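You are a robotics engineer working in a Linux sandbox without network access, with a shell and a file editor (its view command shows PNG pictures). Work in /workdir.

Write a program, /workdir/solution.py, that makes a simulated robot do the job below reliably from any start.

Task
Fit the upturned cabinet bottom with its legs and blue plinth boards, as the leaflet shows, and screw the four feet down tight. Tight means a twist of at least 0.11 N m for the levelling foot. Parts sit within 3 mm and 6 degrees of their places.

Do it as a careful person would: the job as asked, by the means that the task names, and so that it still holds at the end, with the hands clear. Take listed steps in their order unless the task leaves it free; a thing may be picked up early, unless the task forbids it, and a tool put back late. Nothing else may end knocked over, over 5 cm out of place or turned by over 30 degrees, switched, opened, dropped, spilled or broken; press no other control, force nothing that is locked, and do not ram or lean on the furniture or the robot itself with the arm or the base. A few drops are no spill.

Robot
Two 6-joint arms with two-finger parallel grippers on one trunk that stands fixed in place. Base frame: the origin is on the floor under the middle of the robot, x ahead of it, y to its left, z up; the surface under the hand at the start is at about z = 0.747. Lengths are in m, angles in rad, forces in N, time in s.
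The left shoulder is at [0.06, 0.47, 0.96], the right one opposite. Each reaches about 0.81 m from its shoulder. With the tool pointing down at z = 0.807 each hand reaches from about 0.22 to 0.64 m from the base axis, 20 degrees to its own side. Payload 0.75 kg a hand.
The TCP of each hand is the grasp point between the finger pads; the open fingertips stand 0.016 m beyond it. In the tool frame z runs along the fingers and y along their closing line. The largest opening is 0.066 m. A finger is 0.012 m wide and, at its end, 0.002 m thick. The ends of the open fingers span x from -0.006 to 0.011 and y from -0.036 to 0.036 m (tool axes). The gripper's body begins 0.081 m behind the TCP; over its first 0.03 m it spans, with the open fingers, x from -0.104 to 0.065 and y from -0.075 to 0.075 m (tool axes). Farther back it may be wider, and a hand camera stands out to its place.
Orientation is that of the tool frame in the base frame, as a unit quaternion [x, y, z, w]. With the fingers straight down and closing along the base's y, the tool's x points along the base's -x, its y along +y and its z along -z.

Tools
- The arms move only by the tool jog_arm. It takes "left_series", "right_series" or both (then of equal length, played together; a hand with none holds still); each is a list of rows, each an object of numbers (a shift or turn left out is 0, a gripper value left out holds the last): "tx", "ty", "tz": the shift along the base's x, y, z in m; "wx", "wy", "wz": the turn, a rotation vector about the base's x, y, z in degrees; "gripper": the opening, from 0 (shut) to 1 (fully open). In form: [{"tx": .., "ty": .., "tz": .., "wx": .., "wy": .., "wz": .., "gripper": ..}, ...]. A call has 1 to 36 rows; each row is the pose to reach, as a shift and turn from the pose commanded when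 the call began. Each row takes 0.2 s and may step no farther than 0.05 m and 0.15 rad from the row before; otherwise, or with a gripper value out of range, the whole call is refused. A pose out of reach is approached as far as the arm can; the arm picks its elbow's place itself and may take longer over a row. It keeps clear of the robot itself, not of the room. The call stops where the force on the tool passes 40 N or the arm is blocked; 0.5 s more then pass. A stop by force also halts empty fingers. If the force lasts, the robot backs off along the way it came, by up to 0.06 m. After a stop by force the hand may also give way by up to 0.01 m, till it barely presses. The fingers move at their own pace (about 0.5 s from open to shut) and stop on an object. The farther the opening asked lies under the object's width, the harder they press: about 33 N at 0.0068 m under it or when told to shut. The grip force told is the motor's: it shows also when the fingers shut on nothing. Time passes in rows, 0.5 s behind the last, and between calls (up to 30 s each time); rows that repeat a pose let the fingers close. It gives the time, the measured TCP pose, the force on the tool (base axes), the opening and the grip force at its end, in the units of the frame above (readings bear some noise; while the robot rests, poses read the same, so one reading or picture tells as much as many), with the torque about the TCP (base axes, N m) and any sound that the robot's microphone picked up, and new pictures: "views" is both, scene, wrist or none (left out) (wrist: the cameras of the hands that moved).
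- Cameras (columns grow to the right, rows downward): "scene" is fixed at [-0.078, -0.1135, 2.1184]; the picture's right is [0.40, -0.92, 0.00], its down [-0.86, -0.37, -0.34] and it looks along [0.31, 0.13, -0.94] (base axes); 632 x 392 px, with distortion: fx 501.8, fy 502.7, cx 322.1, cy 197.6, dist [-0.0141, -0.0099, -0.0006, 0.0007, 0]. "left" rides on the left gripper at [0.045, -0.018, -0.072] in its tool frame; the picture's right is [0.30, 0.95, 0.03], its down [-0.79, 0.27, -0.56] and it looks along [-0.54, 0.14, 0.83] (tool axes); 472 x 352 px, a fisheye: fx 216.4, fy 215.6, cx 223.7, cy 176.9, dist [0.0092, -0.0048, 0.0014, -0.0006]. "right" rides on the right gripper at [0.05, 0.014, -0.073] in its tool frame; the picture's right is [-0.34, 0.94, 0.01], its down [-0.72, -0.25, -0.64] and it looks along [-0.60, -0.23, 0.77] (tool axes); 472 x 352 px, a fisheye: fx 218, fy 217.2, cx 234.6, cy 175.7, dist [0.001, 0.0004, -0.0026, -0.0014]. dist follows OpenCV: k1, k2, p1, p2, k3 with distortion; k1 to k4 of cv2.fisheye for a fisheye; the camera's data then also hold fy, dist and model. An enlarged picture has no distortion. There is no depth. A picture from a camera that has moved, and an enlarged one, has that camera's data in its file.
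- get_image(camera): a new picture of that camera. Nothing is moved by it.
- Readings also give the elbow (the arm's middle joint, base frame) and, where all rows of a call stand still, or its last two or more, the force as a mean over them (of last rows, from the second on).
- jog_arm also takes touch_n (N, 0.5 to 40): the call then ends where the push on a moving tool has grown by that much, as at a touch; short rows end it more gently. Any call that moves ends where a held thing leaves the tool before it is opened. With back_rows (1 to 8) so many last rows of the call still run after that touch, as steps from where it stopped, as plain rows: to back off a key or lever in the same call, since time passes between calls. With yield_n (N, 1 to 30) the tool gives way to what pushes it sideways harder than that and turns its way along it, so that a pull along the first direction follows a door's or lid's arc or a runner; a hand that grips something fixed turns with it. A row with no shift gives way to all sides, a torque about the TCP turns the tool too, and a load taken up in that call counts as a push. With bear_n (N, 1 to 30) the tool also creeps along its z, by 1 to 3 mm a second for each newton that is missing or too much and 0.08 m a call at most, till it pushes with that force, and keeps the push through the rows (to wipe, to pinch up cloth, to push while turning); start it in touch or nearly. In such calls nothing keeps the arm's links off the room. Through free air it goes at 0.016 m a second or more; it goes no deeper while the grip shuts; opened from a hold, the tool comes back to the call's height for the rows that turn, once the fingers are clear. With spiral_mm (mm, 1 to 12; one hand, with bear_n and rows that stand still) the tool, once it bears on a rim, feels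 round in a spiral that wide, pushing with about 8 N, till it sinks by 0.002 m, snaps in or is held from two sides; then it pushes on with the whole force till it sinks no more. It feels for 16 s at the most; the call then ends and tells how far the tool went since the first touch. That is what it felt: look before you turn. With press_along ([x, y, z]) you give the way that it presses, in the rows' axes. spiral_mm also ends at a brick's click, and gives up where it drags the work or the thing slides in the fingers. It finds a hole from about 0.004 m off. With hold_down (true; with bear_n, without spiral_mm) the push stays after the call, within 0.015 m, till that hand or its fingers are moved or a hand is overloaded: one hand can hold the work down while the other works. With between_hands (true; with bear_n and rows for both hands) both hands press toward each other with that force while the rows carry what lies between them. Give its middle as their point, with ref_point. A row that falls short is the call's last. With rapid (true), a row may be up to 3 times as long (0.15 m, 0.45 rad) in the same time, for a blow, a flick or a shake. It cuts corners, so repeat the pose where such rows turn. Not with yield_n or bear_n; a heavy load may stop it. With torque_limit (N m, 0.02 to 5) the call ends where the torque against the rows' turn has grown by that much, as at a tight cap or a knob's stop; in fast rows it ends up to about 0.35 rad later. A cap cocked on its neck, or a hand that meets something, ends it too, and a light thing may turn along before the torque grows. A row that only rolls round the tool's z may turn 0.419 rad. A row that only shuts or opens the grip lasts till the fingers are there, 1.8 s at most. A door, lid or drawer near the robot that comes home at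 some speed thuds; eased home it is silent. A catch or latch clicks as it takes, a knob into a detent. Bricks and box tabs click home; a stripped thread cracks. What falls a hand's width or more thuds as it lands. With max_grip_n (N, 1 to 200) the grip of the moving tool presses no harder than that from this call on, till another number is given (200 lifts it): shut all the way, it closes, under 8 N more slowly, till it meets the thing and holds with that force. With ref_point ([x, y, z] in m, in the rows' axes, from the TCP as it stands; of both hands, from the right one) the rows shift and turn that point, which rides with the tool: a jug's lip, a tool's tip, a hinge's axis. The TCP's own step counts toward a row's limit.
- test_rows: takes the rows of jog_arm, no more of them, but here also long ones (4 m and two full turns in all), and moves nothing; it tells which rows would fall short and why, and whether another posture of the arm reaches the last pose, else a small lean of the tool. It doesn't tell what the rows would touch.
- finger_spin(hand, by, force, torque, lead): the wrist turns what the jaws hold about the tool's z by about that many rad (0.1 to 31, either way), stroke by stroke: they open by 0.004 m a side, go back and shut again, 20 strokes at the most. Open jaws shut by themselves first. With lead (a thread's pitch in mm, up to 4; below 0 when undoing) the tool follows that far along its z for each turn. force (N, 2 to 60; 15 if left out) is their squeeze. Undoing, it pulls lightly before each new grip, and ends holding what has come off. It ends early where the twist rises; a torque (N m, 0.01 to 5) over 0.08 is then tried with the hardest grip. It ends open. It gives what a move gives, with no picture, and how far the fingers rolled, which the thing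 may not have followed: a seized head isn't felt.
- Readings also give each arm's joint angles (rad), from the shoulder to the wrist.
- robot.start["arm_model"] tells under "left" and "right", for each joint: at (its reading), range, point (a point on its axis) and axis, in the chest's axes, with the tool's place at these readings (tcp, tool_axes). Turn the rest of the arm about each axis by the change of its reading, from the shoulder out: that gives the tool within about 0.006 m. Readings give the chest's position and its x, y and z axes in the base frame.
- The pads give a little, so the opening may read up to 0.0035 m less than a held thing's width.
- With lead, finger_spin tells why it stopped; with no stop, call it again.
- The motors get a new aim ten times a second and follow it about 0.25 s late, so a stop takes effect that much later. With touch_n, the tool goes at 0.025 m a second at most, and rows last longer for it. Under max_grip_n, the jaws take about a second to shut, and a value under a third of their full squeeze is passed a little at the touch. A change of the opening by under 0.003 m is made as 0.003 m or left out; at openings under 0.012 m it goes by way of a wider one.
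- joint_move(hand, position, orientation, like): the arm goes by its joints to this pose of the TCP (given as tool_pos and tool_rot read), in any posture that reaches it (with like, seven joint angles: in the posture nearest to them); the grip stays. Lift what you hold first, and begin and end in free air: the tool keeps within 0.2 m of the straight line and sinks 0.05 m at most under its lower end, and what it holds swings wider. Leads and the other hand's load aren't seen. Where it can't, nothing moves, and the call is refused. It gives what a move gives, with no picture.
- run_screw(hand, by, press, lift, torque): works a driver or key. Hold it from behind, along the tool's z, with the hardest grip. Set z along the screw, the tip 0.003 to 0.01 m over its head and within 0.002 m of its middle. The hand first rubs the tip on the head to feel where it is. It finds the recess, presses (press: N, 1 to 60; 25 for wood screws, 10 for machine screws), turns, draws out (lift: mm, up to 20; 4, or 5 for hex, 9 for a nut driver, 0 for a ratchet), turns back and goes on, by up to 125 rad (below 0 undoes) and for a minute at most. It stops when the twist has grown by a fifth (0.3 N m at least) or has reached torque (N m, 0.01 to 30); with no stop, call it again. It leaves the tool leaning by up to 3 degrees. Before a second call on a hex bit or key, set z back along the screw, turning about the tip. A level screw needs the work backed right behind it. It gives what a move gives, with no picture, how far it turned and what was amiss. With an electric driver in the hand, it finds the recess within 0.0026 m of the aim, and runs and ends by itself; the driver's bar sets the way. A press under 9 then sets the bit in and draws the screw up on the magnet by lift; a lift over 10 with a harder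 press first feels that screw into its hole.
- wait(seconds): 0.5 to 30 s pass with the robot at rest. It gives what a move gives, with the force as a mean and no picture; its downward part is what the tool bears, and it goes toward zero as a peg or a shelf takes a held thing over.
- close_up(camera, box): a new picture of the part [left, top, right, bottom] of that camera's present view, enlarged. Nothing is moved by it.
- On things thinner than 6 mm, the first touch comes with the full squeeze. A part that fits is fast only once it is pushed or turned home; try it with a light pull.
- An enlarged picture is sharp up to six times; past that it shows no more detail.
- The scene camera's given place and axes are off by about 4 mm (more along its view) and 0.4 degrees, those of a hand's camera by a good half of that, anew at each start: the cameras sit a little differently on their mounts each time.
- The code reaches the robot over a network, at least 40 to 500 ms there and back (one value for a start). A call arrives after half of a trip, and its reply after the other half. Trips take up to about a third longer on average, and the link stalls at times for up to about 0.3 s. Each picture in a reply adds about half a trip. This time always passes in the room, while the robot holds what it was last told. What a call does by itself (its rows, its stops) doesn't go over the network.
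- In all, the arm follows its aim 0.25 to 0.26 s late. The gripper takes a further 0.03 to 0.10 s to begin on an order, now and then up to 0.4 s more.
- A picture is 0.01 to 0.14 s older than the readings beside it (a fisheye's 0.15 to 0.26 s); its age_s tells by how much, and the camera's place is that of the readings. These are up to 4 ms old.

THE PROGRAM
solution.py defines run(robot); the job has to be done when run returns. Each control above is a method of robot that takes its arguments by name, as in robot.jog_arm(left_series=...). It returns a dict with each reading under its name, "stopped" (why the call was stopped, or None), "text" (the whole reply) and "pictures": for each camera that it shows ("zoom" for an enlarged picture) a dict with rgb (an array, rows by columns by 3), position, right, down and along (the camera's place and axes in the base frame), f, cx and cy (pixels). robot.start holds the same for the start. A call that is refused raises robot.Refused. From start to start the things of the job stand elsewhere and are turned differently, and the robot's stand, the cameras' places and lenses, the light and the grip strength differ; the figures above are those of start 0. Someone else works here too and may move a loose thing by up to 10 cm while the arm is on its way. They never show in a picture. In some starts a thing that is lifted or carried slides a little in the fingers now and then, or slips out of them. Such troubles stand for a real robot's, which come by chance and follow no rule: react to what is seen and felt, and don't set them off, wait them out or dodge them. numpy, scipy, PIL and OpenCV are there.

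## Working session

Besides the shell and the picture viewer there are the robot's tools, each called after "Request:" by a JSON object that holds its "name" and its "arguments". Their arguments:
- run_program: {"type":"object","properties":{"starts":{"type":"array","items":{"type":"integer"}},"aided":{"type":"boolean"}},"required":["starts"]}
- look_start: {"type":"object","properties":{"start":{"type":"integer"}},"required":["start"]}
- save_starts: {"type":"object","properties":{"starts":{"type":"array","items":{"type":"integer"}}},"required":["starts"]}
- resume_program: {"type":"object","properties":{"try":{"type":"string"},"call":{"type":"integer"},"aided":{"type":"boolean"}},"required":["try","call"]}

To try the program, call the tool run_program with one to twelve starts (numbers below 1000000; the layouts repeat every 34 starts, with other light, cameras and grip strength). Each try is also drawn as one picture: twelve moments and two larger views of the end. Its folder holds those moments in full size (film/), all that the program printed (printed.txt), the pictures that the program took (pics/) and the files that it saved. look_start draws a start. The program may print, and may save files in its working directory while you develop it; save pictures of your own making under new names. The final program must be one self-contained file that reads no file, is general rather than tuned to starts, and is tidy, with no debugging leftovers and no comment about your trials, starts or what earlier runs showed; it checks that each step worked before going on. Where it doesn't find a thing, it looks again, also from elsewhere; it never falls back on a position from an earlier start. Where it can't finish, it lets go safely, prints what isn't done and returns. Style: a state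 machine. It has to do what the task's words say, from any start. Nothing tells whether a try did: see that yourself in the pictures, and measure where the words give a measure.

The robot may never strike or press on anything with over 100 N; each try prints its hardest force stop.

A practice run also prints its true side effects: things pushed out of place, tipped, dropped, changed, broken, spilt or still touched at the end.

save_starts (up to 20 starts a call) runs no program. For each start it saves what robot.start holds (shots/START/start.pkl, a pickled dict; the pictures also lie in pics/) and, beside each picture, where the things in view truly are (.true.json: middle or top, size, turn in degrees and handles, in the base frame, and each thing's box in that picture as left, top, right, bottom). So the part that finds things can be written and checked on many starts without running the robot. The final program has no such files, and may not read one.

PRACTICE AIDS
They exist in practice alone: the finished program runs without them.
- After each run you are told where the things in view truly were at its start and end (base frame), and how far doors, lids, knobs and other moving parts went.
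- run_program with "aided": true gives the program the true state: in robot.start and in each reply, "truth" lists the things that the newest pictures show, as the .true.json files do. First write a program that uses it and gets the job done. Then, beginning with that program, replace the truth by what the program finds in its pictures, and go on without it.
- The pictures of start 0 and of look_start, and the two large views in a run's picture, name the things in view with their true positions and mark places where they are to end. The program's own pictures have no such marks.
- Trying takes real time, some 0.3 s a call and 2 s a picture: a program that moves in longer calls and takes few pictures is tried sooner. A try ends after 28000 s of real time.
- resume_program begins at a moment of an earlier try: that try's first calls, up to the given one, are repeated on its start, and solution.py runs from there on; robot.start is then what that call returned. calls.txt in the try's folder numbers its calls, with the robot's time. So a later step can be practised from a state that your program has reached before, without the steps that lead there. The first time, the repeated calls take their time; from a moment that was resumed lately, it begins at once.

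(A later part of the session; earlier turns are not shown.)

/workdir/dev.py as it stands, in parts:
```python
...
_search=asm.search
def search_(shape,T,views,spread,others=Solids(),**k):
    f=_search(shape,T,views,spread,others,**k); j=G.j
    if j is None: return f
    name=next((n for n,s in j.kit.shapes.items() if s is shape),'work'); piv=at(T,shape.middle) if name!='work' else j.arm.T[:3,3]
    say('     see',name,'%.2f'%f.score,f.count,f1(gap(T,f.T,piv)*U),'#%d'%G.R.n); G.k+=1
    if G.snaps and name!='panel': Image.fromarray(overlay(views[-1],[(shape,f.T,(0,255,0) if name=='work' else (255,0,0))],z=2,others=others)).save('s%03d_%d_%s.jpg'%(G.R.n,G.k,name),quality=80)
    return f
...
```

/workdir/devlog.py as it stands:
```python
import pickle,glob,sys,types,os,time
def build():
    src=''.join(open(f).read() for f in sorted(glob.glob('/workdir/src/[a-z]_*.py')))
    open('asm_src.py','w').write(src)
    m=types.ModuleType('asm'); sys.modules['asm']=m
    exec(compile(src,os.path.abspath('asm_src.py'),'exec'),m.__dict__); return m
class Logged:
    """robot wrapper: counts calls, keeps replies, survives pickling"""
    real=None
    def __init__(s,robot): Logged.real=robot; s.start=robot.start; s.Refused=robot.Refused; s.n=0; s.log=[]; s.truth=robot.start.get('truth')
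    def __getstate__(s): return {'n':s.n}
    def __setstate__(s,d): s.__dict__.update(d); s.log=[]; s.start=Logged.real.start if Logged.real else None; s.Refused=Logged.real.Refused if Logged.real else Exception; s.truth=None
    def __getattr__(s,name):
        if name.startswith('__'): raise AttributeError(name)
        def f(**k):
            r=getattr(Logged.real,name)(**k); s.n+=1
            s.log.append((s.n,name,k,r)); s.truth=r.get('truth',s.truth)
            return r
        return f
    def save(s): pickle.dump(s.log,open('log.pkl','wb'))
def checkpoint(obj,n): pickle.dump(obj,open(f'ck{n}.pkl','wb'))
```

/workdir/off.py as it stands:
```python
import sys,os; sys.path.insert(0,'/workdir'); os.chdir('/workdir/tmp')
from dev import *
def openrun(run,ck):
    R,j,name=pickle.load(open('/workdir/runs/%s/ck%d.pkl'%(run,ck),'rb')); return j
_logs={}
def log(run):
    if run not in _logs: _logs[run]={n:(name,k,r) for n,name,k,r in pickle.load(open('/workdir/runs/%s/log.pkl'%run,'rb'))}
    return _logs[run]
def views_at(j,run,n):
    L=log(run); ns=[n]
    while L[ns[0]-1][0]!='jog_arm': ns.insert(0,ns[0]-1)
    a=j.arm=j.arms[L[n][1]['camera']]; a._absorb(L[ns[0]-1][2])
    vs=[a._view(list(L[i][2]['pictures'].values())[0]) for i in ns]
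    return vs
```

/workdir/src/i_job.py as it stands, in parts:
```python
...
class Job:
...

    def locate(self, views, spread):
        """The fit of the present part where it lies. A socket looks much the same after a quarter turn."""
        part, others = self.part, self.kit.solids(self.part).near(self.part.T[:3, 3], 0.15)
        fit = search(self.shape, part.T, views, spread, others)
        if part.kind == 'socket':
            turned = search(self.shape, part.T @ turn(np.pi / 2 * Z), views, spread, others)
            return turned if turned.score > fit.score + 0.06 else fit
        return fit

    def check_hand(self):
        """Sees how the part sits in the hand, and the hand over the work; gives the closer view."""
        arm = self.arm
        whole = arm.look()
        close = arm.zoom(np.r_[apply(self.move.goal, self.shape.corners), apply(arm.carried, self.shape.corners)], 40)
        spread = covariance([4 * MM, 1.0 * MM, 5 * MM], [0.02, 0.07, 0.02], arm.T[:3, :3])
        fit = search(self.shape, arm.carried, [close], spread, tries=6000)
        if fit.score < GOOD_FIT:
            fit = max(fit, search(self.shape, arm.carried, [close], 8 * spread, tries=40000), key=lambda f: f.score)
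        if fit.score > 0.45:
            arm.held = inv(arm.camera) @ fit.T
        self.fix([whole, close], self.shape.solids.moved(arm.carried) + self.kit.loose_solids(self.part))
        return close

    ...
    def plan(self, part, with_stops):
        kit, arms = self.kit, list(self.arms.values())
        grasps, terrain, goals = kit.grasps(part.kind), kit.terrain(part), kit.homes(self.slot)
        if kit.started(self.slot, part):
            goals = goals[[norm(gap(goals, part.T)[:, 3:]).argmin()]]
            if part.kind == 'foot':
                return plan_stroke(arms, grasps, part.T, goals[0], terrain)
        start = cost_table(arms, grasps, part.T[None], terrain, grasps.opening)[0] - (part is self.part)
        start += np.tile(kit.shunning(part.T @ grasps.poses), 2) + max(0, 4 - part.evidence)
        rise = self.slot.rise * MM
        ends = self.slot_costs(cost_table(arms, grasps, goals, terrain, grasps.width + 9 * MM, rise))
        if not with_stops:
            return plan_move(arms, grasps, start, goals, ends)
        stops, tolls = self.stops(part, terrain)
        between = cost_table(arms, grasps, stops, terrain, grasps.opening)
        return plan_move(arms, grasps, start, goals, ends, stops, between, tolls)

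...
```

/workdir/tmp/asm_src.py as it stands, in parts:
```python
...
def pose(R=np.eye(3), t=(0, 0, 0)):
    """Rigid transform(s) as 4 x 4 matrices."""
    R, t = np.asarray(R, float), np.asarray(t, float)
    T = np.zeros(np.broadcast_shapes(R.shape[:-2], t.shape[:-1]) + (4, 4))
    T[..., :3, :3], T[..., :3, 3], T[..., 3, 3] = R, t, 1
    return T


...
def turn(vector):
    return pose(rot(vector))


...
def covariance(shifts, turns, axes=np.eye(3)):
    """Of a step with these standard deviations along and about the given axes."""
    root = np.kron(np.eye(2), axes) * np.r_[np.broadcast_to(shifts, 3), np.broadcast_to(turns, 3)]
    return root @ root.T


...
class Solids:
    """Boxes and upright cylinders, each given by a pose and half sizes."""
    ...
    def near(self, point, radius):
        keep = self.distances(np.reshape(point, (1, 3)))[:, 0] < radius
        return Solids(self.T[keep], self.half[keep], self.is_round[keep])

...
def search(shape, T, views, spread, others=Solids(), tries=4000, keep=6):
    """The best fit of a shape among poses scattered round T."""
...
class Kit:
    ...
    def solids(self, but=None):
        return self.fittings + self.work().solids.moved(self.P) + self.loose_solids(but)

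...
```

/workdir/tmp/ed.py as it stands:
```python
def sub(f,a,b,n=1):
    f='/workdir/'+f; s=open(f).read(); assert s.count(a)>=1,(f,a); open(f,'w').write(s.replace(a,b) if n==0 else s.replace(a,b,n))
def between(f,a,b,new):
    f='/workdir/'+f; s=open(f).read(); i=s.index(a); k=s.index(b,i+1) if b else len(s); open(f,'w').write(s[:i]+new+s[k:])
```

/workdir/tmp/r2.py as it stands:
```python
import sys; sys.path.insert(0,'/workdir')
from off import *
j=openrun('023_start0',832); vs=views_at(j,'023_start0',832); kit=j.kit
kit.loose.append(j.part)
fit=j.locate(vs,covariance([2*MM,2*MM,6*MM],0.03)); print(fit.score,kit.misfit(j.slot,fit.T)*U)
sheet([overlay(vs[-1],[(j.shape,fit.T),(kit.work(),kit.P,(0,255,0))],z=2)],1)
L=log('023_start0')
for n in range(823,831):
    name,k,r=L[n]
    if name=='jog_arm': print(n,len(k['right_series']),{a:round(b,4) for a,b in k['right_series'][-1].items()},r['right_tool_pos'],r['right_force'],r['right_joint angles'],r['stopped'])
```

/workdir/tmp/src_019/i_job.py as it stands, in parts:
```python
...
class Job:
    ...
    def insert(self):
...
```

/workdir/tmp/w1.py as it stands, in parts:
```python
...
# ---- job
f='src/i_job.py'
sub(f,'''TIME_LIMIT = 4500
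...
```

View /workdir/tmp/m.png

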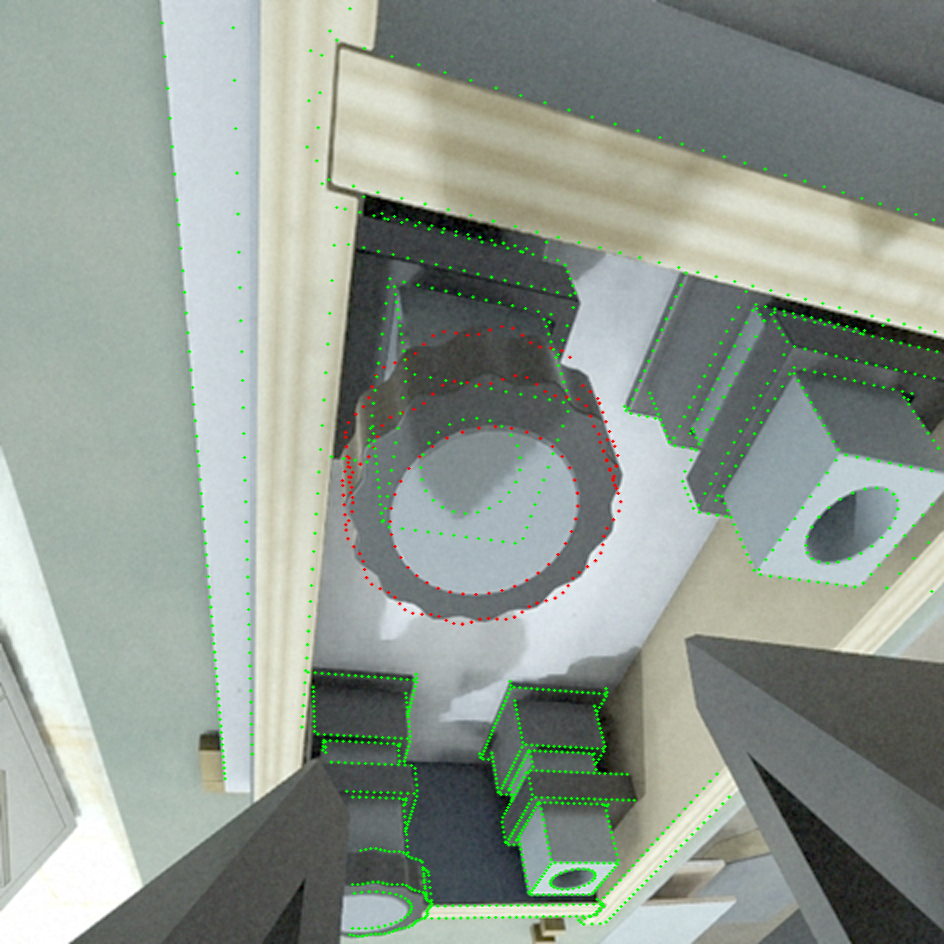

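```bash
cd /workdir && cat > tmp/e9.py <<'E'
import sys; sys.path.insert(0,'/workdir/tmp')
from ed import *
J='src/i_job.py'
between(J,'    def locate(','    def check_hand(','''    def fit_part(self, T, views, spread, others=Solids(), tries=6000):
        """The fit of the present part round a pose. A foot is round, so its turn is kept as it was."""
        if self.part.kind != 'foot':
            return search(self.shape, T, views, spread, others, tries)
        fit = search(self.shape, T, views, spread + covariance(0, [0, 0, 0.2], T[:3, :3]), others, tries)
        fit.T = fit.T @ turn((T[:3, 2] @ gap(fit.T, T)[3:]) * Z)
        return fit

    def locate(self, views, spread):
        """The fit of the present part where it lies. A socket looks much the same after a quarter turn."""
        part, others = self.part, self.kit.solids(self.part).near(self.part.T[:3, 3], 0.15)
        fit = self.fit_part(part.T, views, spread, others)
        if part.kind == 'socket':
            turned = self.fit_part(part.T @ turn(np.pi / 2 * Z), views, spread, others)
            return turned if turned.score > fit.score + 0.06 else fit
        return fit

''')
sub(J,'fit = search(self.shape, arm.carried, [close], spread, tries=6000)','fit = self.fit_part(arm.carried, [close], spread)')
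sub(J,'search(self.shape, arm.carried, [close], 8 * spread, tries=40000)','self.fit_part(arm.carried, [close], 8 * spread, tries=40000)')
sub(J,'''            if part.kind == 'foot':
                fit.T = fit.T @ turn((part.T[:3, 2] @ gap(fit.T, part.T)[3:]) * Z)
''','')
E
python tmp/e9.py; python tmp/r2.py | head -1
```

```text
Traceback (most recent call last):
  File "/workdir/tmp/r2.py", line 5, in <module>
    fit=j.locate(vs,covariance([2*MM,2*MM,6*MM],0.03)); print(fit.score,kit.misfit(j.slot,fit.T)*U)
  File "/workdir/tmp/asm_src.py", line 1709, in locate
    fit = self.fit_part(part.T, views, spread, others)
  File "/workdir/tmp/asm_src.py", line 1702, in fit_part
    fit = search(self.shape, T, views, spread + covariance(0, [0, 0, 0.2], T[:3, :3]), others, tries)
TypeError: search_() takes from 4 to 5 positional arguments but 6 were given
```

Request:
{"name": "run_program", "arguments": {"starts": [3,4,5,7]}}

```text
start 3: the program ran to its end; ended at 107 s after 26 calls; force stops 0; side effects: none; picture: runs/027_start3/film.png
truly, at the start (base frame, m): leg socket middle [0.384, 0.23, 0.776], turned -97.0 degrees; square leg middle [0.358, -0.068, 0.793], turned 177.0 degrees; leg socket middle [0.375, 0.157, 0.776], turned 83.0 degrees; square leg middle [0.593, -0.11, 0.791], turned 164.0 degrees; leg socket middle [0.367, 0.084, 0.776], turned -93.0 degrees; square leg middle [0.626, 0.058, 0.791], turned 142.0 degrees; leg socket middle [0.358, 0.011, 0.776], turned -97.0 degrees; square leg middle [0.543, -0.089, 0.793], turned 83.0 degrees; long plinth board middle [0.518, 0.285, 0.791], turned -3.0 degrees; short plinth board middle [0.375, -0.202, 0.791], turned 173.0 degrees; long plinth board middle [0.517, 0.45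, 0.791], turned -48.0 degrees; short plinth board middle [0.527, -0.22, 0.791], turned 173.0 degrees; levelling foot middle [0.35, -0.135, 0.774], turned -27.0 degrees; levelling foot middle [0.467, -0.274, 0.759], turned 162.0 degrees; levelling foot middle [0.473, -0.149, 0.774], turned 80.0 degrees; levelling foot middle [0.575, -0.183, 0.77], turned -132.0 degrees
truly, at the end (base frame, m): leg socket middle [0.384, 0.23, 0.776], turned -97.0 degrees; square leg middle [0.358, -0.068, 0.793], turned 177.0 degrees; leg socket middle [0.375, 0.157, 0.776], turned 83.0 degrees; square leg middle [0.593, -0.11, 0.791], turned 164.0 degrees; leg socket middle [0.367, 0.084, 0.776], turned -93.0 degrees; square leg middle [0.626, 0.058, 0.791], turned 142.0 degrees; leg socket middle [0.358, 0.011, 0.776], turned -97.0 degrees; square leg middle [0.543, -0.089, 0.793], turned 83.0 degrees; long plinth board middle [0.518, 0.285, 0.791], turned -3.0 degrees; short plinth board middle [0.375, -0.202, 0.791], turned 173.0 degrees; long plinth board middle [0.517, 0.45, 0.791], turned -48.0 degrees; short plinth board middle [0.527, -0.22, 0.791], turned 173.0 degrees; levelling foot middle [0.35, -0.135, 0.774], turned -27.0 degrees; levelling foot middle [0.467, -0.274, 0.759], turned 162.0 degrees; levelling foot middle [0.473, -0.149, 0.774], turned 80.0 degrees; levelling foot middle [0.575, -0.183, 0.77], turned -132.0 degrees
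Traceback (most recent call last):
  File "/workdir/dev.py", line 73, in drive
    state=state()
  File "/workdir/runs/027_start3/asm_src.py", line 1873, in approach
    fit = self.locate([arm.zoom(apply(part.T, self.shape.corners), 45)], covariance(6 * MM, [tilt, tilt, 0.08]))
  File "/workdir/runs/027_start3/asm_src.py", line 1709, in locate
    fit = self.fit_part(part.T, views, spread, others)
  File "/workdir/runs/027_start3/asm_src.py", line 1701, in fit_part
    return search(self.shape, T, views, spread, others, tries)
TypeError: search_() takes from 4 to 5 positional arguments but 6 were given
0 done {'gauge': 1, 'seek_panel': 1, 'survey': 1, 'choose': 1, 'approach': 1} real 141

start 4: the program ran to its end; ended at 113 s after 25 calls; force stops 0; side effects: none; picture: runs/027_start4/film.png
truly, at the start (base frame, m): leg socket middle [0.297, 0.188, 0.779], turned 92.0 degrees; square leg middle [0.589, -0.053, 0.795], turned 34.0 degrees; leg socket middle [0.3, 0.111, 0.779], turned 92.0 degrees; square leg middle [0.384, -0.124, 0.797], turned 92.0 degrees; leg socket middle [0.304, 0.043, 0.779], turned 79.0 degrees; square leg middle [0.546, -0.078, 0.795], turned -80.0 degrees; leg socket middle [0.297, -0.068, 0.779], turned -18.0 degrees; square leg middle [0.516, -0.119, 0.797], turned 92.0 degrees; long plinth board middle [0.416, 0.272, 0.795], turned -5.0 degrees; short plinth board middle [0.359, -0.265, 0.795], turned -178.0 degrees; long plinth board middle [0.408, 0.437, 0.795], turned -161.0 degrees; short plinth board middle [0.521, -0.258, 0.795], turned -178.0 degrees; levelling foot middle [0.61, -0.179, 0.761], turned 141.0 degrees; levelling foot middle [0.387, -0.196, 0.777], turned -123.0 degrees; levelling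 foot middle [0.434, -0.293, 0.773], turned -4.0 degrees; levelling foot middle [0.519, -0.19, 0.777], turned 61.0 degrees
truly, at the end (base frame, m): leg socket middle [0.297, 0.188, 0.779], turned 92.0 degrees; square leg middle [0.589, -0.053, 0.795], turned 34.0 degrees; leg socket middle [0.3, 0.111, 0.779], turned 92.0 degrees; square leg middle [0.384, -0.124, 0.797], turned 92.0 degrees; leg socket middle [0.304, 0.043, 0.779], turned 79.0 degrees; square leg middle [0.546, -0.078, 0.795], turned -80.0 degrees; leg socket middle [0.297, -0.068, 0.779], turned -18.0 degrees; square leg middle [0.516, -0.119, 0.797], turned 92.0 degrees; long plinth board middle [0.416, 0.272, 0.795], turned -5.0 degrees; short plinth board middle [0.359, -0.265, 0.795], turned -178.0 degrees; long plinth board middle [0.408, 0.437, 0.795], turned -161.0 degrees; short plinth board middle [0.521, -0.258, 0.795], turned -178.0 degrees; levelling foot middle [0.61, -0.179, 0.761], turned 141.0 degrees; levelling foot middle [0.387, -0.196, 0.777], turned -123.0 degrees; levelling foot middle [0.434, -0.293, 0.773], turned -4.0 degrees; levelling foot middle [0.519, -0.19, 0.777], turned 61.0 degrees
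Traceback (most recent call last):
  File "/workdir/dev.py", line 73, in drive
    state=state()
  File "/workdir/runs/027_start4/asm_src.py", line 1873, in approach
    fit = self.locate([arm.zoom(apply(part.T, self.shape.corners), 45)], covariance(6 * MM, [tilt, tilt, 0.08]))
  File "/workdir/runs/027_start4/asm_src.py", line 1709, in locate
    fit = self.fit_part(part.T, views, spread, others)
  File "/workdir/runs/027_start4/asm_src.py", line 1701, in fit_part
    return search(self.shape, T, views, spread, others, tries)
TypeError: search_() takes from 4 to 5 positional arguments but 6 were given
0 done {'gauge': 1, 'seek_panel': 1, 'survey': 1, 'choose': 1, 'approach': 1} real 153

start 5: the program ran to its end; ended at 118 s after 26 calls; force stops 0; side effects: none; picture: runs/027_start5/film.png
truly, at the start (base frame, m): leg socket middle [0.288, 0.23, 0.786], turned 34.0 degrees; square leg middle [0.338, -0.079, 0.804], turned 95.0 degrees; leg socket middle [0.31, 0.152, 0.786], turned -84.0 degrees; square leg middle [0.402, -0.073, 0.804], turned 1.0 degrees; leg socket middle [0.311, 0.093, 0.786], turned -80.0 degrees; square leg middle [0.585, -0.125, 0.802], turned -17.0 degrees; leg socket middle [0.333, 0.024, 0.786], turned -24.0 degrees; square leg middle [0.53, -0.063, 0.804], turned 7.0 degrees; long plinth board middle [0.398, 0.331, 0.802], turned 7.0 degrees; short plinth board middle [0.383, -0.212, 0.802], turned -175.0 degrees; long plinth board middle [0.402, 0.495, 0.802], turned 9.0 degrees; short plinth board middle [0.54, -0.198, 0.802], turned -175.0 degrees; levelling foot middle [0.344, -0.149, 0.784], turned 83.0 degrees; levelling foot middle [0.408, -0.143, 0.784], turned -166.0 degrees; levelling foot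 middle [0.472, -0.138, 0.784], turned 126.0 degrees; levelling foot middle [0.536, -0.132, 0.784], turned -111.0 degrees
truly, at the end (base frame, m): leg socket middle [0.288, 0.23, 0.786], turned 34.0 degrees; square leg middle [0.338, -0.079, 0.804], turned 95.0 degrees; leg socket middle [0.31, 0.152, 0.786], turned -84.0 degrees; square leg middle [0.402, -0.073, 0.804], turned 1.0 degrees; leg socket middle [0.311, 0.093, 0.786], turned -80.0 degrees; square leg middle [0.585, -0.125, 0.802], turned -17.0 degrees; leg socket middle [0.333, 0.024, 0.786], turned -24.0 degrees; square leg middle [0.53, -0.063, 0.804], turned 7.0 degrees; long plinth board middle [0.398, 0.331, 0.802], turned 7.0 degrees; short plinth board middle [0.383, -0.212, 0.802], turned -175.0 degrees; long plinth board middle [0.402, 0.495, 0.802], turned 9.0 degrees; short plinth board middle [0.54, -0.198, 0.802], turned -175.0 degrees; levelling foot middle [0.344, -0.149, 0.784], turned 83.0 degrees; levelling foot middle [0.408, -0.143, 0.784], turned -166.0 degrees; levelling foot middle [0.472, -0.138, 0.784], turned 126.0 degrees; levelling foot middle [0.536, -0.132, 0.784], turned -111.0 degrees
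Traceback (most recent call last):
  File "/workdir/dev.py", line 73, in drive
    state=state()
  File "/workdir/runs/027_start5/asm_src.py", line 1873, in approach
    fit = self.locate([arm.zoom(apply(part.T, self.shape.corners), 45)], covariance(6 * MM, [tilt, tilt, 0.08]))
  File "/workdir/runs/027_start5/asm_src.py", line 1709, in locate
    fit = self.fit_part(part.T, views, spread, others)
  File "/workdir/runs/027_start5/asm_src.py", line 1701, in fit_part
    return search(self.shape, T, views, spread, others, tries)
TypeError: search_() takes from 4 to 5 positional arguments but 6 were given
0 done {'gauge': 1, 'seek_panel': 1, 'survey': 1, 'choose': 1, 'approach': 1} real 148

start 7: the program ran to its end; ended at 110 s after 26 calls; force stops 0; side effects: none; picture: runs/027_start7/film.png
truly, at the start (base frame, m): leg socket middle [0.248, 0.243, 0.775], turned 101.0 degrees; square leg middle [0.314, -0.046, 0.792], turned 101.0 degrees; leg socket middle [0.265, 0.155, 0.775], turned 87.0 degrees; square leg middle [0.548, 0.074, 0.79], turned 6.0 degrees; leg socket middle [0.379, -0.044, 0.775], turned 111.0 degrees; square leg middle [0.435, -0.022, 0.792], turned 101.0 degrees; leg socket middle [0.288, 0.024, 0.775], turned 99.0 degrees; square leg middle [0.548, -0.008, 0.79], turned -109.0 degrees; long plinth board middle [0.352, 0.335, 0.79], turned 14.0 degrees; short plinth board middle [0.371, -0.168, 0.79], turned -169.0 degrees; long plinth board middle [0.299, 0.472, 0.79], turned -176.0 degrees; short plinth board middle [0.52, -0.138, 0.79], turned -169.0 degrees; levelling foot middle [0.327, -0.112, 0.773], turned -176.0 degrees; levelling foot middle [0.387, -0.1, 0.773], turned 90.0 degrees; levelling foot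 middle [0.448, -0.088, 0.773], turned -34.0 degrees; levelling foot middle [0.332, -0.236, 0.758], turned -130.0 degrees
truly, at the end (base frame, m): leg socket middle [0.248, 0.243, 0.775], turned 101.0 degrees; square leg middle [0.314, -0.046, 0.792], turned 101.0 degrees; leg socket middle [0.265, 0.155, 0.775], turned 87.0 degrees; square leg middle [0.548, 0.074, 0.79], turned 6.0 degrees; leg socket middle [0.379, -0.044, 0.775], turned 111.0 degrees; square leg middle [0.435, -0.022, 0.792], turned 101.0 degrees; leg socket middle [0.288, 0.024, 0.775], turned 99.0 degrees; square leg middle [0.548, -0.008, 0.79], turned -109.0 degrees; long plinth board middle [0.352, 0.335, 0.79], turned 14.0 degrees; short plinth board middle [0.371, -0.168, 0.79], turned -169.0 degrees; long plinth board middle [0.299, 0.472, 0.79], turned -176.0 degrees; short plinth board middle [0.52, -0.138, 0.79], turned -169.0 degrees; levelling foot middle [0.327, -0.112, 0.773], turned -176.0 degrees; levelling foot middle [0.387, -0.1, 0.773], turned 90.0 degrees; levelling foot middle [0.448, -0.088, 0.773], turned -34.0 degrees; levelling foot middle [0.332, -0.236, 0.758], turned -130.0 degrees
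Traceback (most recent call last):
  File "/workdir/dev.py", line 73, in drive
    state=state()
  File "/workdir/runs/027_start7/asm_src.py", line 1873, in approach
    fit = self.locate([arm.zoom(apply(part.T, self.shape.corners), 45)], covariance(6 * MM, [tilt, tilt, 0.08]))
  File "/workdir/runs/027_start7/asm_src.py", line 1709, in locate
    fit = self.fit_part(part.T, views, spread, others)
  File "/workdir/runs/027_start7/asm_src.py", line 1701, in fit_part
    return search(self.shape, T, views, spread, others, tries)
TypeError: search_() takes from 4 to 5 positional arguments but 6 were given
0 done {'gauge': 1, 'seek_panel': 1, 'survey': 1, 'choose': 1, 'approach': 1} real 165
```

```bash
cd /workdir && python - <<'E'
import sys; sys.path.insert(0,'/workdir/tmp')
from ed import *
sub('dev.py','def search_(shape,T,views,spread,others=Solids(),**k):\n    f=_search(shape,T,views,spread,others,**k)','def search_(shape,T,views,spread,others=Solids(),*a,**k):\n    f=_search(shape,T,views,spread,others,*a,**k)')
E
python tmp/r2.py | head -1; python -m pyflakes --version; cat runs/027_start3/trace.txt | cut -c1-400; grep -h gauge runs/027_start*/trace.txt
```

```text
0.73034408846729 [-0.63 -0.16  0.71 -0.66 -0.58 -4.66]
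GAUGE #0 t=0 real=0 
    grip 66.0 -> 66.0 F [1.5 -0.7 1.1] 
     see work 0.85 174 [-1.5 -3.5 -1.3 0.1 -0.1 -0.1] #2
    gauge left True [0.4 0.9 1.9 -0.1 0.1 0.1]
    grip 66.0 -> 66.0 F [-1.6 -1.1 -0.4] 
     see work 0.88 174 [-0.6 2.4 3.3 -0.1 0.0 0.0] #4
    gauge right True [0.8 -1.3 -3.4 0.1 -0.0 -0.0]
SEEK_PANEL #4 t=1 real=3 
     see panel 0.96 352 [0.2 -8.9 -12.2 0.3 1.2 1.5] #8
SURVEY #8 t=13 real=13 
     see panel 0.95 302 [-3.2 -3.5 0.4 -0.4 0.2 -0.1] #10
     see panel 0.96 264 [-0.1 -0.8 -1.2 0.1 0.1 0.1] #12
     see panel 0.75 352 [-3.1 0.2 0.2 -0.0 0.2 -0.1] #14
     see panel 0.94 312 [2.1 -9.3 -0.9 -2.8 -1.6 1.9] #18
     see panel 0.95 214 [0.2 -1.9 -0.4 -0.1 -0.0 -0.0] #20
     see panel 0.78 352 [0.4 -2.1 -0.9 0.1 -0.2 0.0] #22
    found {'long': 2, 'short': 2, 'leg': 4, 'socket': 4, 'foot': 4} long 7.8 (521,287,791) t0; long 6.8 (520,450,790) t0; socket 10.7 (379,157,774) t0; foot 9.2 (353,-132,776) t0; short 7.6 (380,-201,790) t1; socket 9.8 (386,230,775) t0; foot 8.5 (477,-147,775) t0; socket 9.4 (371,84,774) t1; leg 7.4 (362,-67,793) t1; leg 7.2 (631,60,789) t0; socket 9.0 (363,12,773) t0; short 5.5 (531,-219,790) t0
CHOOSE #22 t=60 real=115 
APPROACH #22 t=60 real=116 far left socket left cost 0.0 final True lean 0/0 at [379.5 157.8 774.5]
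    gauge left True [0.4 0.9 1.9 -0.1 0.1 0.1]
    gauge right True [0.8 -1.3 -3.4 0.1 -0.0 -0.0]
    gauge left True [1.7 1.3 -0.3 -0.1 -0.0 0.0]
    gauge right True [-3.9 -2.1 3.7 0.0 -0.1 -0.1]
    gauge left True [-0.4 1.4 -1.0 0.0 -0.0 0.0]
    gauge right True [0.9 0.0 -4.3 -0.1 -0.0 0.1]
    gauge left True [-1.2 -1.0 1.2 -0.0 0.0 0.1]
    gauge right True [-4.2 -0.5 5.9 -0.2 0.0 0.1]
python3.13: No module named pyflakes
```

Request:
{"name": "run_program", "arguments": {"starts": [3,4,5,7]}}

```text
start 3: the program ran to its end; ended at 2474 s after 1258 calls; force stops 2, the hardest at 40 N; side effects: none; picture: runs/028_start3/film.png
truly, at the start (base frame, m): leg socket middle [0.384, 0.23, 0.776], turned -97.0 degrees; square leg middle [0.358, -0.068, 0.793], turned 177.0 degrees; leg socket middle [0.375, 0.157, 0.776], turned 83.0 degrees; square leg middle [0.593, -0.11, 0.791], turned 164.0 degrees; leg socket middle [0.367, 0.084, 0.776], turned -93.0 degrees; square leg middle [0.626, 0.058, 0.791], turned 142.0 degrees; leg socket middle [0.358, 0.011, 0.776], turned -97.0 degrees; square leg middle [0.543, -0.089, 0.793], turned 83.0 degrees; long plinth board middle [0.518, 0.285, 0.791], turned -3.0 degrees; short plinth board middle [0.375, -0.202, 0.791], turned 173.0 degrees; long plinth board middle [0.517, 0.45, 0.791], turned -48.0 degrees; short plinth board middle [0.527, -0.22, 0.791], turned 173.0 degrees; levelling foot middle [0.35, -0.135, 0.774], turned -27.0 degrees; levelling foot middle [0.467, -0.274, 0.759], turned 162.0 degrees; levelling foot middle [0.473, -0.149, 0.774], turned 80.0 degrees; levelling foot middle [0.575, -0.183, 0.77], turned -132.0 degrees
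truly, at the end (base frame, m): leg socket middle [0.461, 0.037, 0.78], turned -98.0 degrees; square leg middle [0.551, 0.168, 0.81], turned -97.0 degrees; leg socket middle [0.549, 0.169, 0.781], turned 83.0 degrees; square leg middle [0.461, 0.037, 0.809], turned 173.0 degrees; leg socket middle [0.532, 0.029, 0.78], turned 83.0 degrees; square leg middle [0.532, 0.028, 0.809], turned 173.0 degrees; leg socket middle [0.478, 0.177, 0.781], turned -97.0 degrees; square leg middle [0.481, 0.177, 0.81], turned 173.0 degrees; long plinth board middle [0.462, 0.108, 0.805], turned -98.0 degrees; short plinth board middle [0.494, -0.002, 0.805], turned -7.0 degrees; long plinth board middle [0.551, 0.097, 0.805], turned 83.0 degrees; short plinth board middle [0.521, 0.207, 0.805], turned -7.0 degrees; levelling foot middle [0.552, 0.168, 0.842], turned -179.0 degrees; levelling foot middle [0.532, 0.028, 0.841], turned -43.0 degrees; levelling foot middle [0.483, 0.176, 0.842], turned -175.0 degrees; levelling foot middle [0.461, 0.037, 0.841], turned -14.0 degrees
All parts are fitted and the feet are tight.
16 done {'gauge': 1, 'seek_panel': 1, 'survey': 1, 'choose': 59, 'approach': 58, 'grasp': 56, 'carry': 20, 'enter': 26, 'back_out': 10, 'seat': 12, 'release': 56, 'verify': 17, 'set_down': 4, 'inspect': 2, 'screw': 40, 'finish': 1} real 3057

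start 4: the program ran to its end; ended at 2580 s after 1118 calls; force stops 0; side effects: none; picture: runs/028_start4/film.png
truly, at the start (base frame, m): leg socket middle [0.297, 0.188, 0.779], turned 92.0 degrees; square leg middle [0.589, -0.053, 0.795], turned 34.0 degrees; leg socket middle [0.3, 0.111, 0.779], turned 92.0 degrees; square leg middle [0.384, -0.124, 0.797], turned 92.0 degrees; leg socket middle [0.304, 0.043, 0.779], turned 79.0 degrees; square leg middle [0.546, -0.078, 0.795], turned -80.0 degrees; leg socket middle [0.297, -0.068, 0.779], turned -18.0 degrees; square leg middle [0.516, -0.119, 0.797], turned 92.0 degrees; long plinth board middle [0.416, 0.272, 0.795], turned -5.0 degrees; short plinth board middle [0.359, -0.265, 0.795], turned -178.0 degrees; long plinth board middle [0.408, 0.437, 0.795], turned -161.0 degrees; short plinth board middle [0.521, -0.258, 0.795], turned -178.0 degrees; levelling foot middle [0.61, -0.179, 0.761], turned 141.0 degrees; levelling foot middle [0.387, -0.196, 0.777], turned -123.0 degrees; levelling foot middle [0.434, -0.293, 0.773], turned -4.0 degrees; levelling foot middle [0.519, -0.19, 0.777], turned 61.0 degrees
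truly, at the end (base frame, m): leg socket middle [0.404, 0.151, 0.783], turned 91.0 degrees; square leg middle [0.41, 0.002, 0.814], turned 91.0 degrees; leg socket middle [0.486, 0.005, 0.783], turned 91.0 degrees; square leg middle [0.483, 0.154, 0.815], turned 92.0 degrees; leg socket middle [0.481, 0.154, 0.784], turned 92.0 degrees; square leg middle [0.405, 0.151, 0.814], turned 2.0 degrees; leg socket middle [0.41, 0.002, 0.783], turned -89.0 degrees; square leg middle [0.486, 0.004, 0.814], turned -179.0 degrees; long plinth board middle [0.494, 0.079, 0.81], turned 91.0 degrees; short plinth board middle [0.45, -0.034, 0.81], turned -178.0 degrees; long plinth board middle [0.398, 0.076, 0.81], turned -88.0 degrees; short plinth board middle [0.441, 0.189, 0.81], turned 2.0 degrees; levelling foot middle [0.41, 0.002, 0.848], turned -105.0 degrees; levelling foot middle [0.486, 0.004, 0.848], turned 23.0 degrees; levelling foot middle [0.405, 0.151, 0.848], turned 112.0 degrees; levelling foot middle [0.484, 0.154, 0.849], turned 146.0 degrees
All parts are fitted and the feet are tight.
16 done {'gauge': 1, 'seek_panel': 1, 'survey': 2, 'choose': 56, 'approach': 54, 'grasp': 52, 'carry': 21, 'enter': 19, 'seat': 13, 'release': 50, 'verify': 17, 'set_down': 5, 'inspect': 1, 'back_out': 3, 'screw': 32, 'finish': 1} real 2832

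start 5: the program ran to its end; ended at 2624 s after 1048 calls; force stops 0; side effects: none; picture: runs/028_start5/film.png
truly, at the start (base frame, m): leg socket middle [0.288, 0.23, 0.786], turned 34.0 degrees; square leg middle [0.338, -0.079, 0.804], turned 95.0 degrees; leg socket middle [0.31, 0.152, 0.786], turned -84.0 degrees; square leg middle [0.402, -0.073, 0.804], turned 1.0 degrees; leg socket middle [0.311, 0.093, 0.786], turned -80.0 degrees; square leg middle [0.585, -0.125, 0.802], turned -17.0 degrees; leg socket middle [0.333, 0.024, 0.786], turned -24.0 degrees; square leg middle [0.53, -0.063, 0.804], turned 7.0 degrees; long plinth board middle [0.398, 0.331, 0.802], turned 7.0 degrees; short plinth board middle [0.383, -0.212, 0.802], turned -175.0 degrees; long plinth board middle [0.402, 0.495, 0.802], turned 9.0 degrees; short plinth board middle [0.54, -0.198, 0.802], turned -175.0 degrees; levelling foot middle [0.344, -0.149, 0.784], turned 83.0 degrees; levelling foot middle [0.408, -0.143, 0.784], turned -166.0 degrees; levelling foot middle [0.472, -0.138, 0.784], turned 126.0 degrees; levelling foot middle [0.536, -0.132, 0.784], turned -111.0 degrees
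truly, at the end (base frame, m): leg socket middle [0.484, 0.201, 0.791], turned 95.0 degrees; square leg middle [0.485, 0.201, 0.821], turned -176.0 degrees; leg socket middle [0.421, 0.05, 0.79], turned -86.0 degrees; square leg middle [0.495, 0.056, 0.82], turned 4.0 degrees; leg socket middle [0.411, 0.195, 0.791], turned -85.0 degrees; square leg middle [0.421, 0.05, 0.82], turned 2.0 degrees; leg socket middle [0.495, 0.056, 0.79], turned -86.0 degrees; square leg middle [0.413, 0.196, 0.821], turned -86.0 degrees; long plinth board middle [0.408, 0.123, 0.816], turned -87.0 degrees; short plinth board middle [0.46, 0.017, 0.816], turned -176.0 degrees; long plinth board middle [0.5, 0.129, 0.816], turned 94.0 degrees; short plinth board middle [0.448, 0.235, 0.816], turned 4.0 degrees; levelling foot middle [0.487, 0.201, 0.854], turned -169.0 degrees; levelling foot middle [0.495, 0.056, 0.853], turned -28.0 degrees; levelling foot middle [0.421, 0.05, 0.853], turned 57.0 degrees; levelling foot middle [0.416, 0.196, 0.854], turned 82.0 degrees
All parts are fitted and the feet are tight.
16 done {'gauge': 1, 'seek_panel': 1, 'survey': 2, 'choose': 51, 'approach': 49, 'grasp': 47, 'carry': 21, 'enter': 18, 'back_out': 2, 'seat': 12, 'release': 46, 'verify': 16, 'set_down': 5, 'screw': 29, 'inspect': 1, 'finish': 1} real 2952

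start 7: the program ran to its end; ended at 2475 s after 1298 calls; force stops 0; side effects: none; picture: runs/028_start7/film.png
truly, at the start (base frame, m): leg socket middle [0.248, 0.243, 0.775], turned 101.0 degrees; square leg middle [0.314, -0.046, 0.792], turned 101.0 degrees; leg socket middle [0.265, 0.155, 0.775], turned 87.0 degrees; square leg middle [0.548, 0.074, 0.79], turned 6.0 degrees; leg socket middle [0.379, -0.044, 0.775], turned 111.0 degrees; square leg middle [0.435, -0.022, 0.792], turned 101.0 degrees; leg socket middle [0.288, 0.024, 0.775], turned 99.0 degrees; square leg middle [0.548, -0.008, 0.79], turned -109.0 degrees; long plinth board middle [0.352, 0.335, 0.79], turned 14.0 degrees; short plinth board middle [0.371, -0.168, 0.79], turned -169.0 degrees; long plinth board middle [0.299, 0.472, 0.79], turned -176.0 degrees; short plinth board middle [0.52, -0.138, 0.79], turned -169.0 degrees; levelling foot middle [0.327, -0.112, 0.773], turned -176.0 degrees; levelling foot middle [0.387, -0.1, 0.773], turned 90.0 degrees; levelling foot middle [0.448, -0.088, 0.773], turned -34.0 degrees; levelling foot middle [0.332, -0.236, 0.758], turned -130.0 degrees
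truly, at the end (base frame, m): leg socket middle [0.45, 0.101, 0.779], turned 100.0 degrees; square leg middle [0.426, 0.239, 0.809], turned 101.0 degrees; leg socket middle [0.354, 0.225, 0.779], turned 101.0 degrees; square leg middle [0.354, 0.224, 0.808], turned 101.0 degrees; leg socket middle [0.38, 0.088, 0.78], turned 101.0 degrees; square leg middle [0.45, 0.101, 0.808], turned 101.0 degrees; leg socket middle [0.424, 0.239, 0.78], turned 101.0 degrees; square leg middle [0.379, 0.087, 0.808], turned -79.0 degrees; long plinth board middle [0.447, 0.171, 0.804], turned 100.0 degrees; short plinth board middle [0.419, 0.06, 0.804], turned 11.0 degrees; long plinth board middle [0.358, 0.154, 0.804], turned -80.0 degrees; short plinth board middle [0.382, 0.267, 0.804], turned 12.0 degrees; levelling foot middle [0.428, 0.239, 0.841], turned 35.0 degrees; levelling foot middle [0.45, 0.101, 0.84], turned 143.0 degrees; levelling foot middle [0.32, -0.042, 0.776], turned -104.0 degrees; levelling foot middle [0.332, -0.236, 0.758], turned -130.0 degrees
DEV ABORT grasp 1298
14 done {'gauge': 1, 'seek_panel': 1, 'survey': 3, 'choose': 38, 'approach': 36, 'grasp': 31, 'carry': 27, 'enter': 68, 'seat': 13, 'release': 30, 'verify': 15, 'set_down': 7, 'screw': 10, 'back_out': 48, 'stow': 6, 'inspect': 5} real 2990
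```

View /workdir/runs/028_start3/film.png

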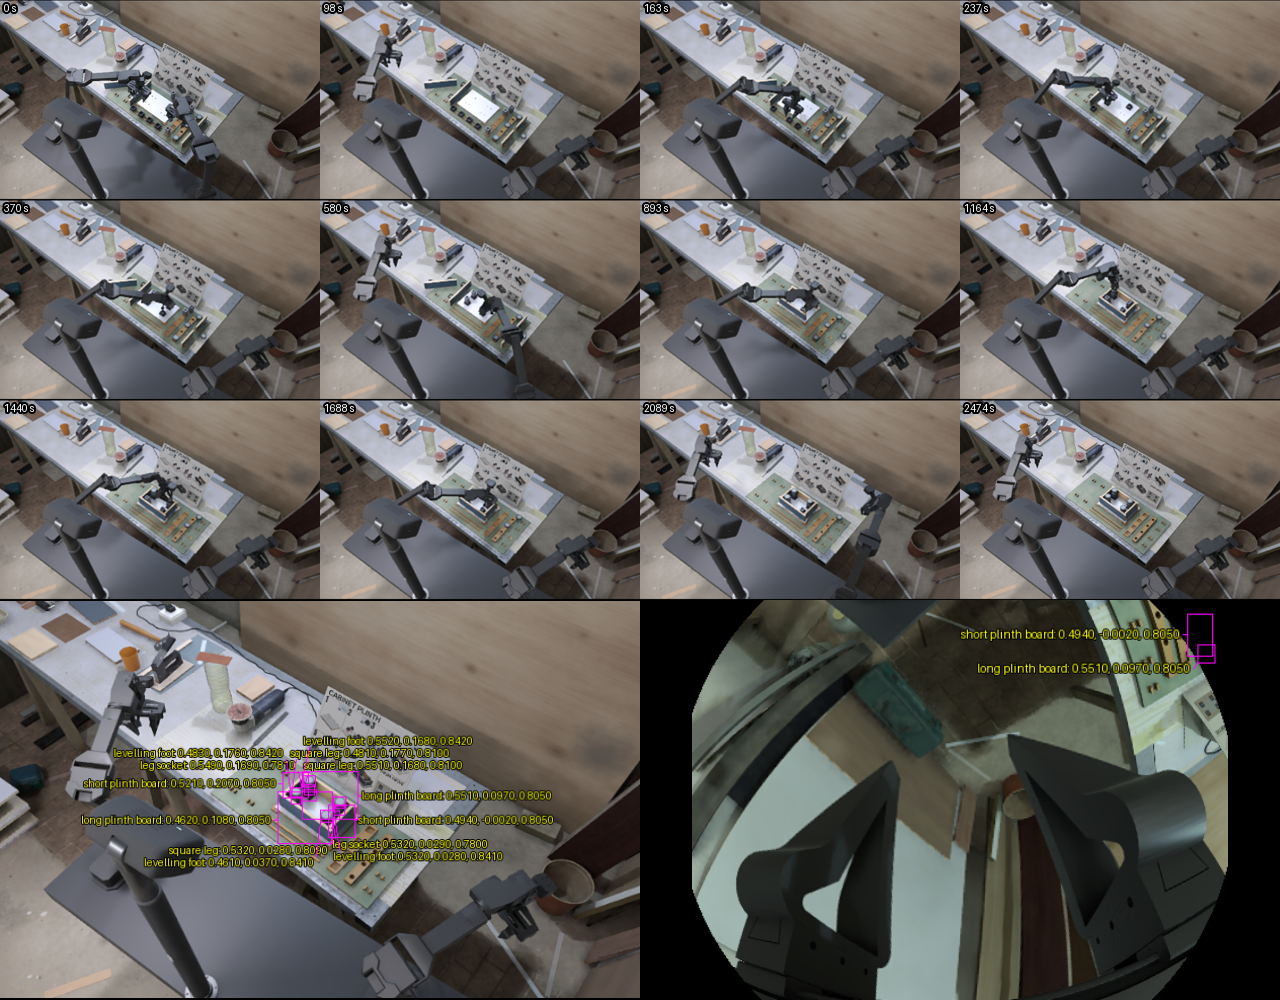

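```bash
cd /workdir && cp -r src tmp/src_028; sed -n '/near left foot/,$p' runs/028_start7/trace.txt | grep -v 'stops so' | head -75 | cut -c1-150
```

```text
APPROACH #655 t=1322 real=1587 near left foot left cost 4.3 final True lean 30/30 at [452.2 -89.9 770.9]
     see foot 0.91 124 [1.9 1.8 -3.1 -0.1 0.1 4.9] #658
     see foot 0.88 124 [0.1 -0.5 3.5 -0.2 0.2 4.9] #660
     see foot 0.88 124 [0.0 0.1 0.1 -0.1 0.2 5.0] #664
GRASP #664 t=1343 real=1599 
    grip 0.0 -> 38.5 F [-4.8 5.1 4.4] [0.3 0.2 0.7 -0.1 -0.3 -0.1]
CARRY #666 t=1346 real=1603 
     see foot 0.83 114 [0.1 0.2 0.4 -0.1 0.0 5.1] #671
     see work 0.41 1584 [-0.7 0.5 -0.1 0.0 0.1 0.2] #671
     see work 0.52 1583 [5.0 3.0 -1.0 0.1 0.2 -2.1] #671
ENTER #671 t=1358 real=1619 
    hover 21.3 [0.4 -0.4 21.4 -0.3 0.2 0.2] F [0.1 -1.5 2.1] #672
     see foot 0.81 115 [-0.0 0.0 0.0 -0.1 0.3 4.9] #674
     see work 0.50 1463 [-0.6 -0.3 0.9 -0.2 -0.0 0.2] #674
    opening [0.0 0.0 0.0 0.0 0.0 0.0]
    hover 17.8 [0.4 0.0 17.8 -0.1 0.2 -0.1] F [0.3 -2.4 2.6] #675
    press 4 to 6.3 [1.3 -0.7 14.4 -0.1 -0.4 0.2] F [-0.1 0.1 6.6] load 4.7 #677
BACK_OUT #677 t=1368 real=1630 
ENTER #679 t=1370 real=1634 
    hover 21.3 [-0.9 -0.1 20.6 -0.1 0.1 -0.1] F [-0.1 -1.1 2.0] #680
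     see foot 0.82 114 [-0.0 -0.0 -0.0 -0.1 0.2 4.8] #682
     see work 0.50 1439 [-0.5 0.5 -0.0 0.0 0.1 0.1] #682
    opening [0.0 0.0 0.0 0.0 0.0 0.0]
    hover 17.8 [0.3 -0.1 17.7 -0.1 0.1 0.1] F [0.3 -1.7 2.4] #683
    press 4 to 6.3 [0.9 -0.5 14.7 -0.1 -0.1 0.3] F [-0.6 1.4 9.4] load 5.9 #685
BACK_OUT #685 t=1377 real=1643 
ENTER #687 t=1379 real=1647 
    hover 21.3 [-0.9 -0.1 21.0 -0.1 0.1 -0.1] F [0.2 -1.3 2.0] #688
     see foot 0.81 115 [-0.0 -0.0 -0.0 -0.1 0.2 4.8] #690
     see work 0.50 1448 [0.0 -0.4 0.5 -0.1 -0.0 -0.0] #690
    opening [0.0 0.0 0.0 0.0 0.0 0.0]
    hover 17.8 [-0.1 0.2 18.3 -0.0 0.1 0.0] F [0.1 -1.3 3.5] #691
    press 5 to 6.3 [0.7 -1.1 14.0 -0.1 -0.2 0.1] F [-0.5 1.4 9.6] load 6.2 #694
BACK_OUT #694 t=1386 real=1657 
ENTER #696 t=1389 real=1661 
    hover 21.3 [-0.0 -0.9 21.2 -0.3 -0.0 0.1] F [1.2 -0.5 2.1] #697
     see foot 0.80 115 [-0.0 0.0 0.0 0.0 0.0 4.8] #699
     see work 0.50 1481 [-0.3 -0.2 0.4 -0.1 0.0 0.1] #699
     see work 0.50 1479 [-0.4 -0.3 0.6 -0.0 0.0 0.1] #699
    opening [0.0 0.0 0.0 0.0 0.0 0.0]
    hover 17.8 [0.2 -0.4 17.3 -0.0 0.2 -0.2] F [-0.9 -0.5 1.4] #700
    press 6 to 6.3 [2.3 -0.7 14.2 -0.2 -0.6 0.0] F [-1.0 1.8 9.2] load 5.7 #702
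BACK_OUT #702 t=1397 real=1673 
ENTER #704 t=1399 real=1677 
    hover 21.3 [-0.2 -0.1 21.3 -0.0 0.0 -0.1] F [0.0 -1.1 2.9] #705
     see foot 0.81 114 [-0.0 -0.0 -0.0 -0.1 0.1 4.8] #707
     see work 0.51 1456 [0.0 -0.1 0.4 -0.0 0.0 0.0] #707
    opening [0.0 0.0 0.0 0.0 0.0 0.0]
    hover 17.8 [-0.4 -0.7 17.9 -0.1 0.0 0.0] F [0.9 -0.7 2.5] #708
    press 6 to 6.3 [0.1 -0.8 13.6 -0.1 -0.2 -0.0] F [0.3 -0.4 10.0] load 7.2 #711
BACK_OUT #711 t=1407 real=1687 
ENTER #713 t=1409 real=1691 
    hover 21.3 [-0.6 -0.1 21.4 -0.1 0.1 0.0] F [1.5 -2.2 2.4] #714
     see foot 0.81 114 [-0.0 -0.0 0.0 -0.0 0.0 4.8] #716
     see work 0.50 1465 [-0.2 0.0 0.2 -0.0 0.0 0.0] #716
    opening [0.0 0.0 0.0 0.0 0.0 0.0]
    hover 17.8 [-0.7 -0.4 17.8 -0.1 0.1 -0.1] F [0.2 -0.9 3.3] #717
    press 6 to 6.3 [0.7 -0.5 13.9 -0.2 -0.4 -0.5] F [-1.6 -0.9 12.0] load 7.7 #720
BACK_OUT #720 t=1417 real=1701 
ENTER #722 t=1419 real=1705 
    hover 21.3 [-0.2 -1.2 20.3 0.0 0.1 0.0] F [1.0 -1.4 2.2] #723
     see foot 0.82 115 [0.0 0.0 0.0 0.1 -0.0 4.8] #725
     see work 0.49 1481 [-0.1 -0.2 0.1 -0.1 0.0 0.1] #725
     see work 0.49 1481 [-0.1 -0.4 0.2 -0.0 0.0 0.2] #725
    opening [0.0 0.0 0.0 0.0 0.0 0.0]
    hover 17.8 [-0.5 0.7 18.0 0.0 -0.2 -0.2] F [-0.2 -1.8 1.7] #726
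    press 7 to 6.3 [0.9 -0.8 13.8 -0.2 0.1 0.3] F [1.1 0.3 10.9] load 8.5 #729
BACK_OUT #729 t=1428 real=1718 
ENTER #731 t=1431 real=1722 
    hover 21.3 [-0.6 -0.4 20.7 -0.1 0.1 -0.0] F [0.4 -2.4 2.6] #732
     see foot 0.82 114 [-0.0 -0.0 -0.0 -0.0 0.0 4.8] #734
     see work 0.52 1455 [-0.5 0.3 -0.2 -0.0 0.1 0.2] #734
    opening [0.0 0.0 0.0 0.0 0.0 0.0]
    hover 17.8 [0.3 -0.7 17.6 0.1 0.1 0.1] F [0.1 -0.6 2.6] #735
    press 8 to 6.3 [1.3 -1.6 14.1 -0.3 -0.1 0.2] F [1.3 0.8 10.1] load 8.8 #738
```

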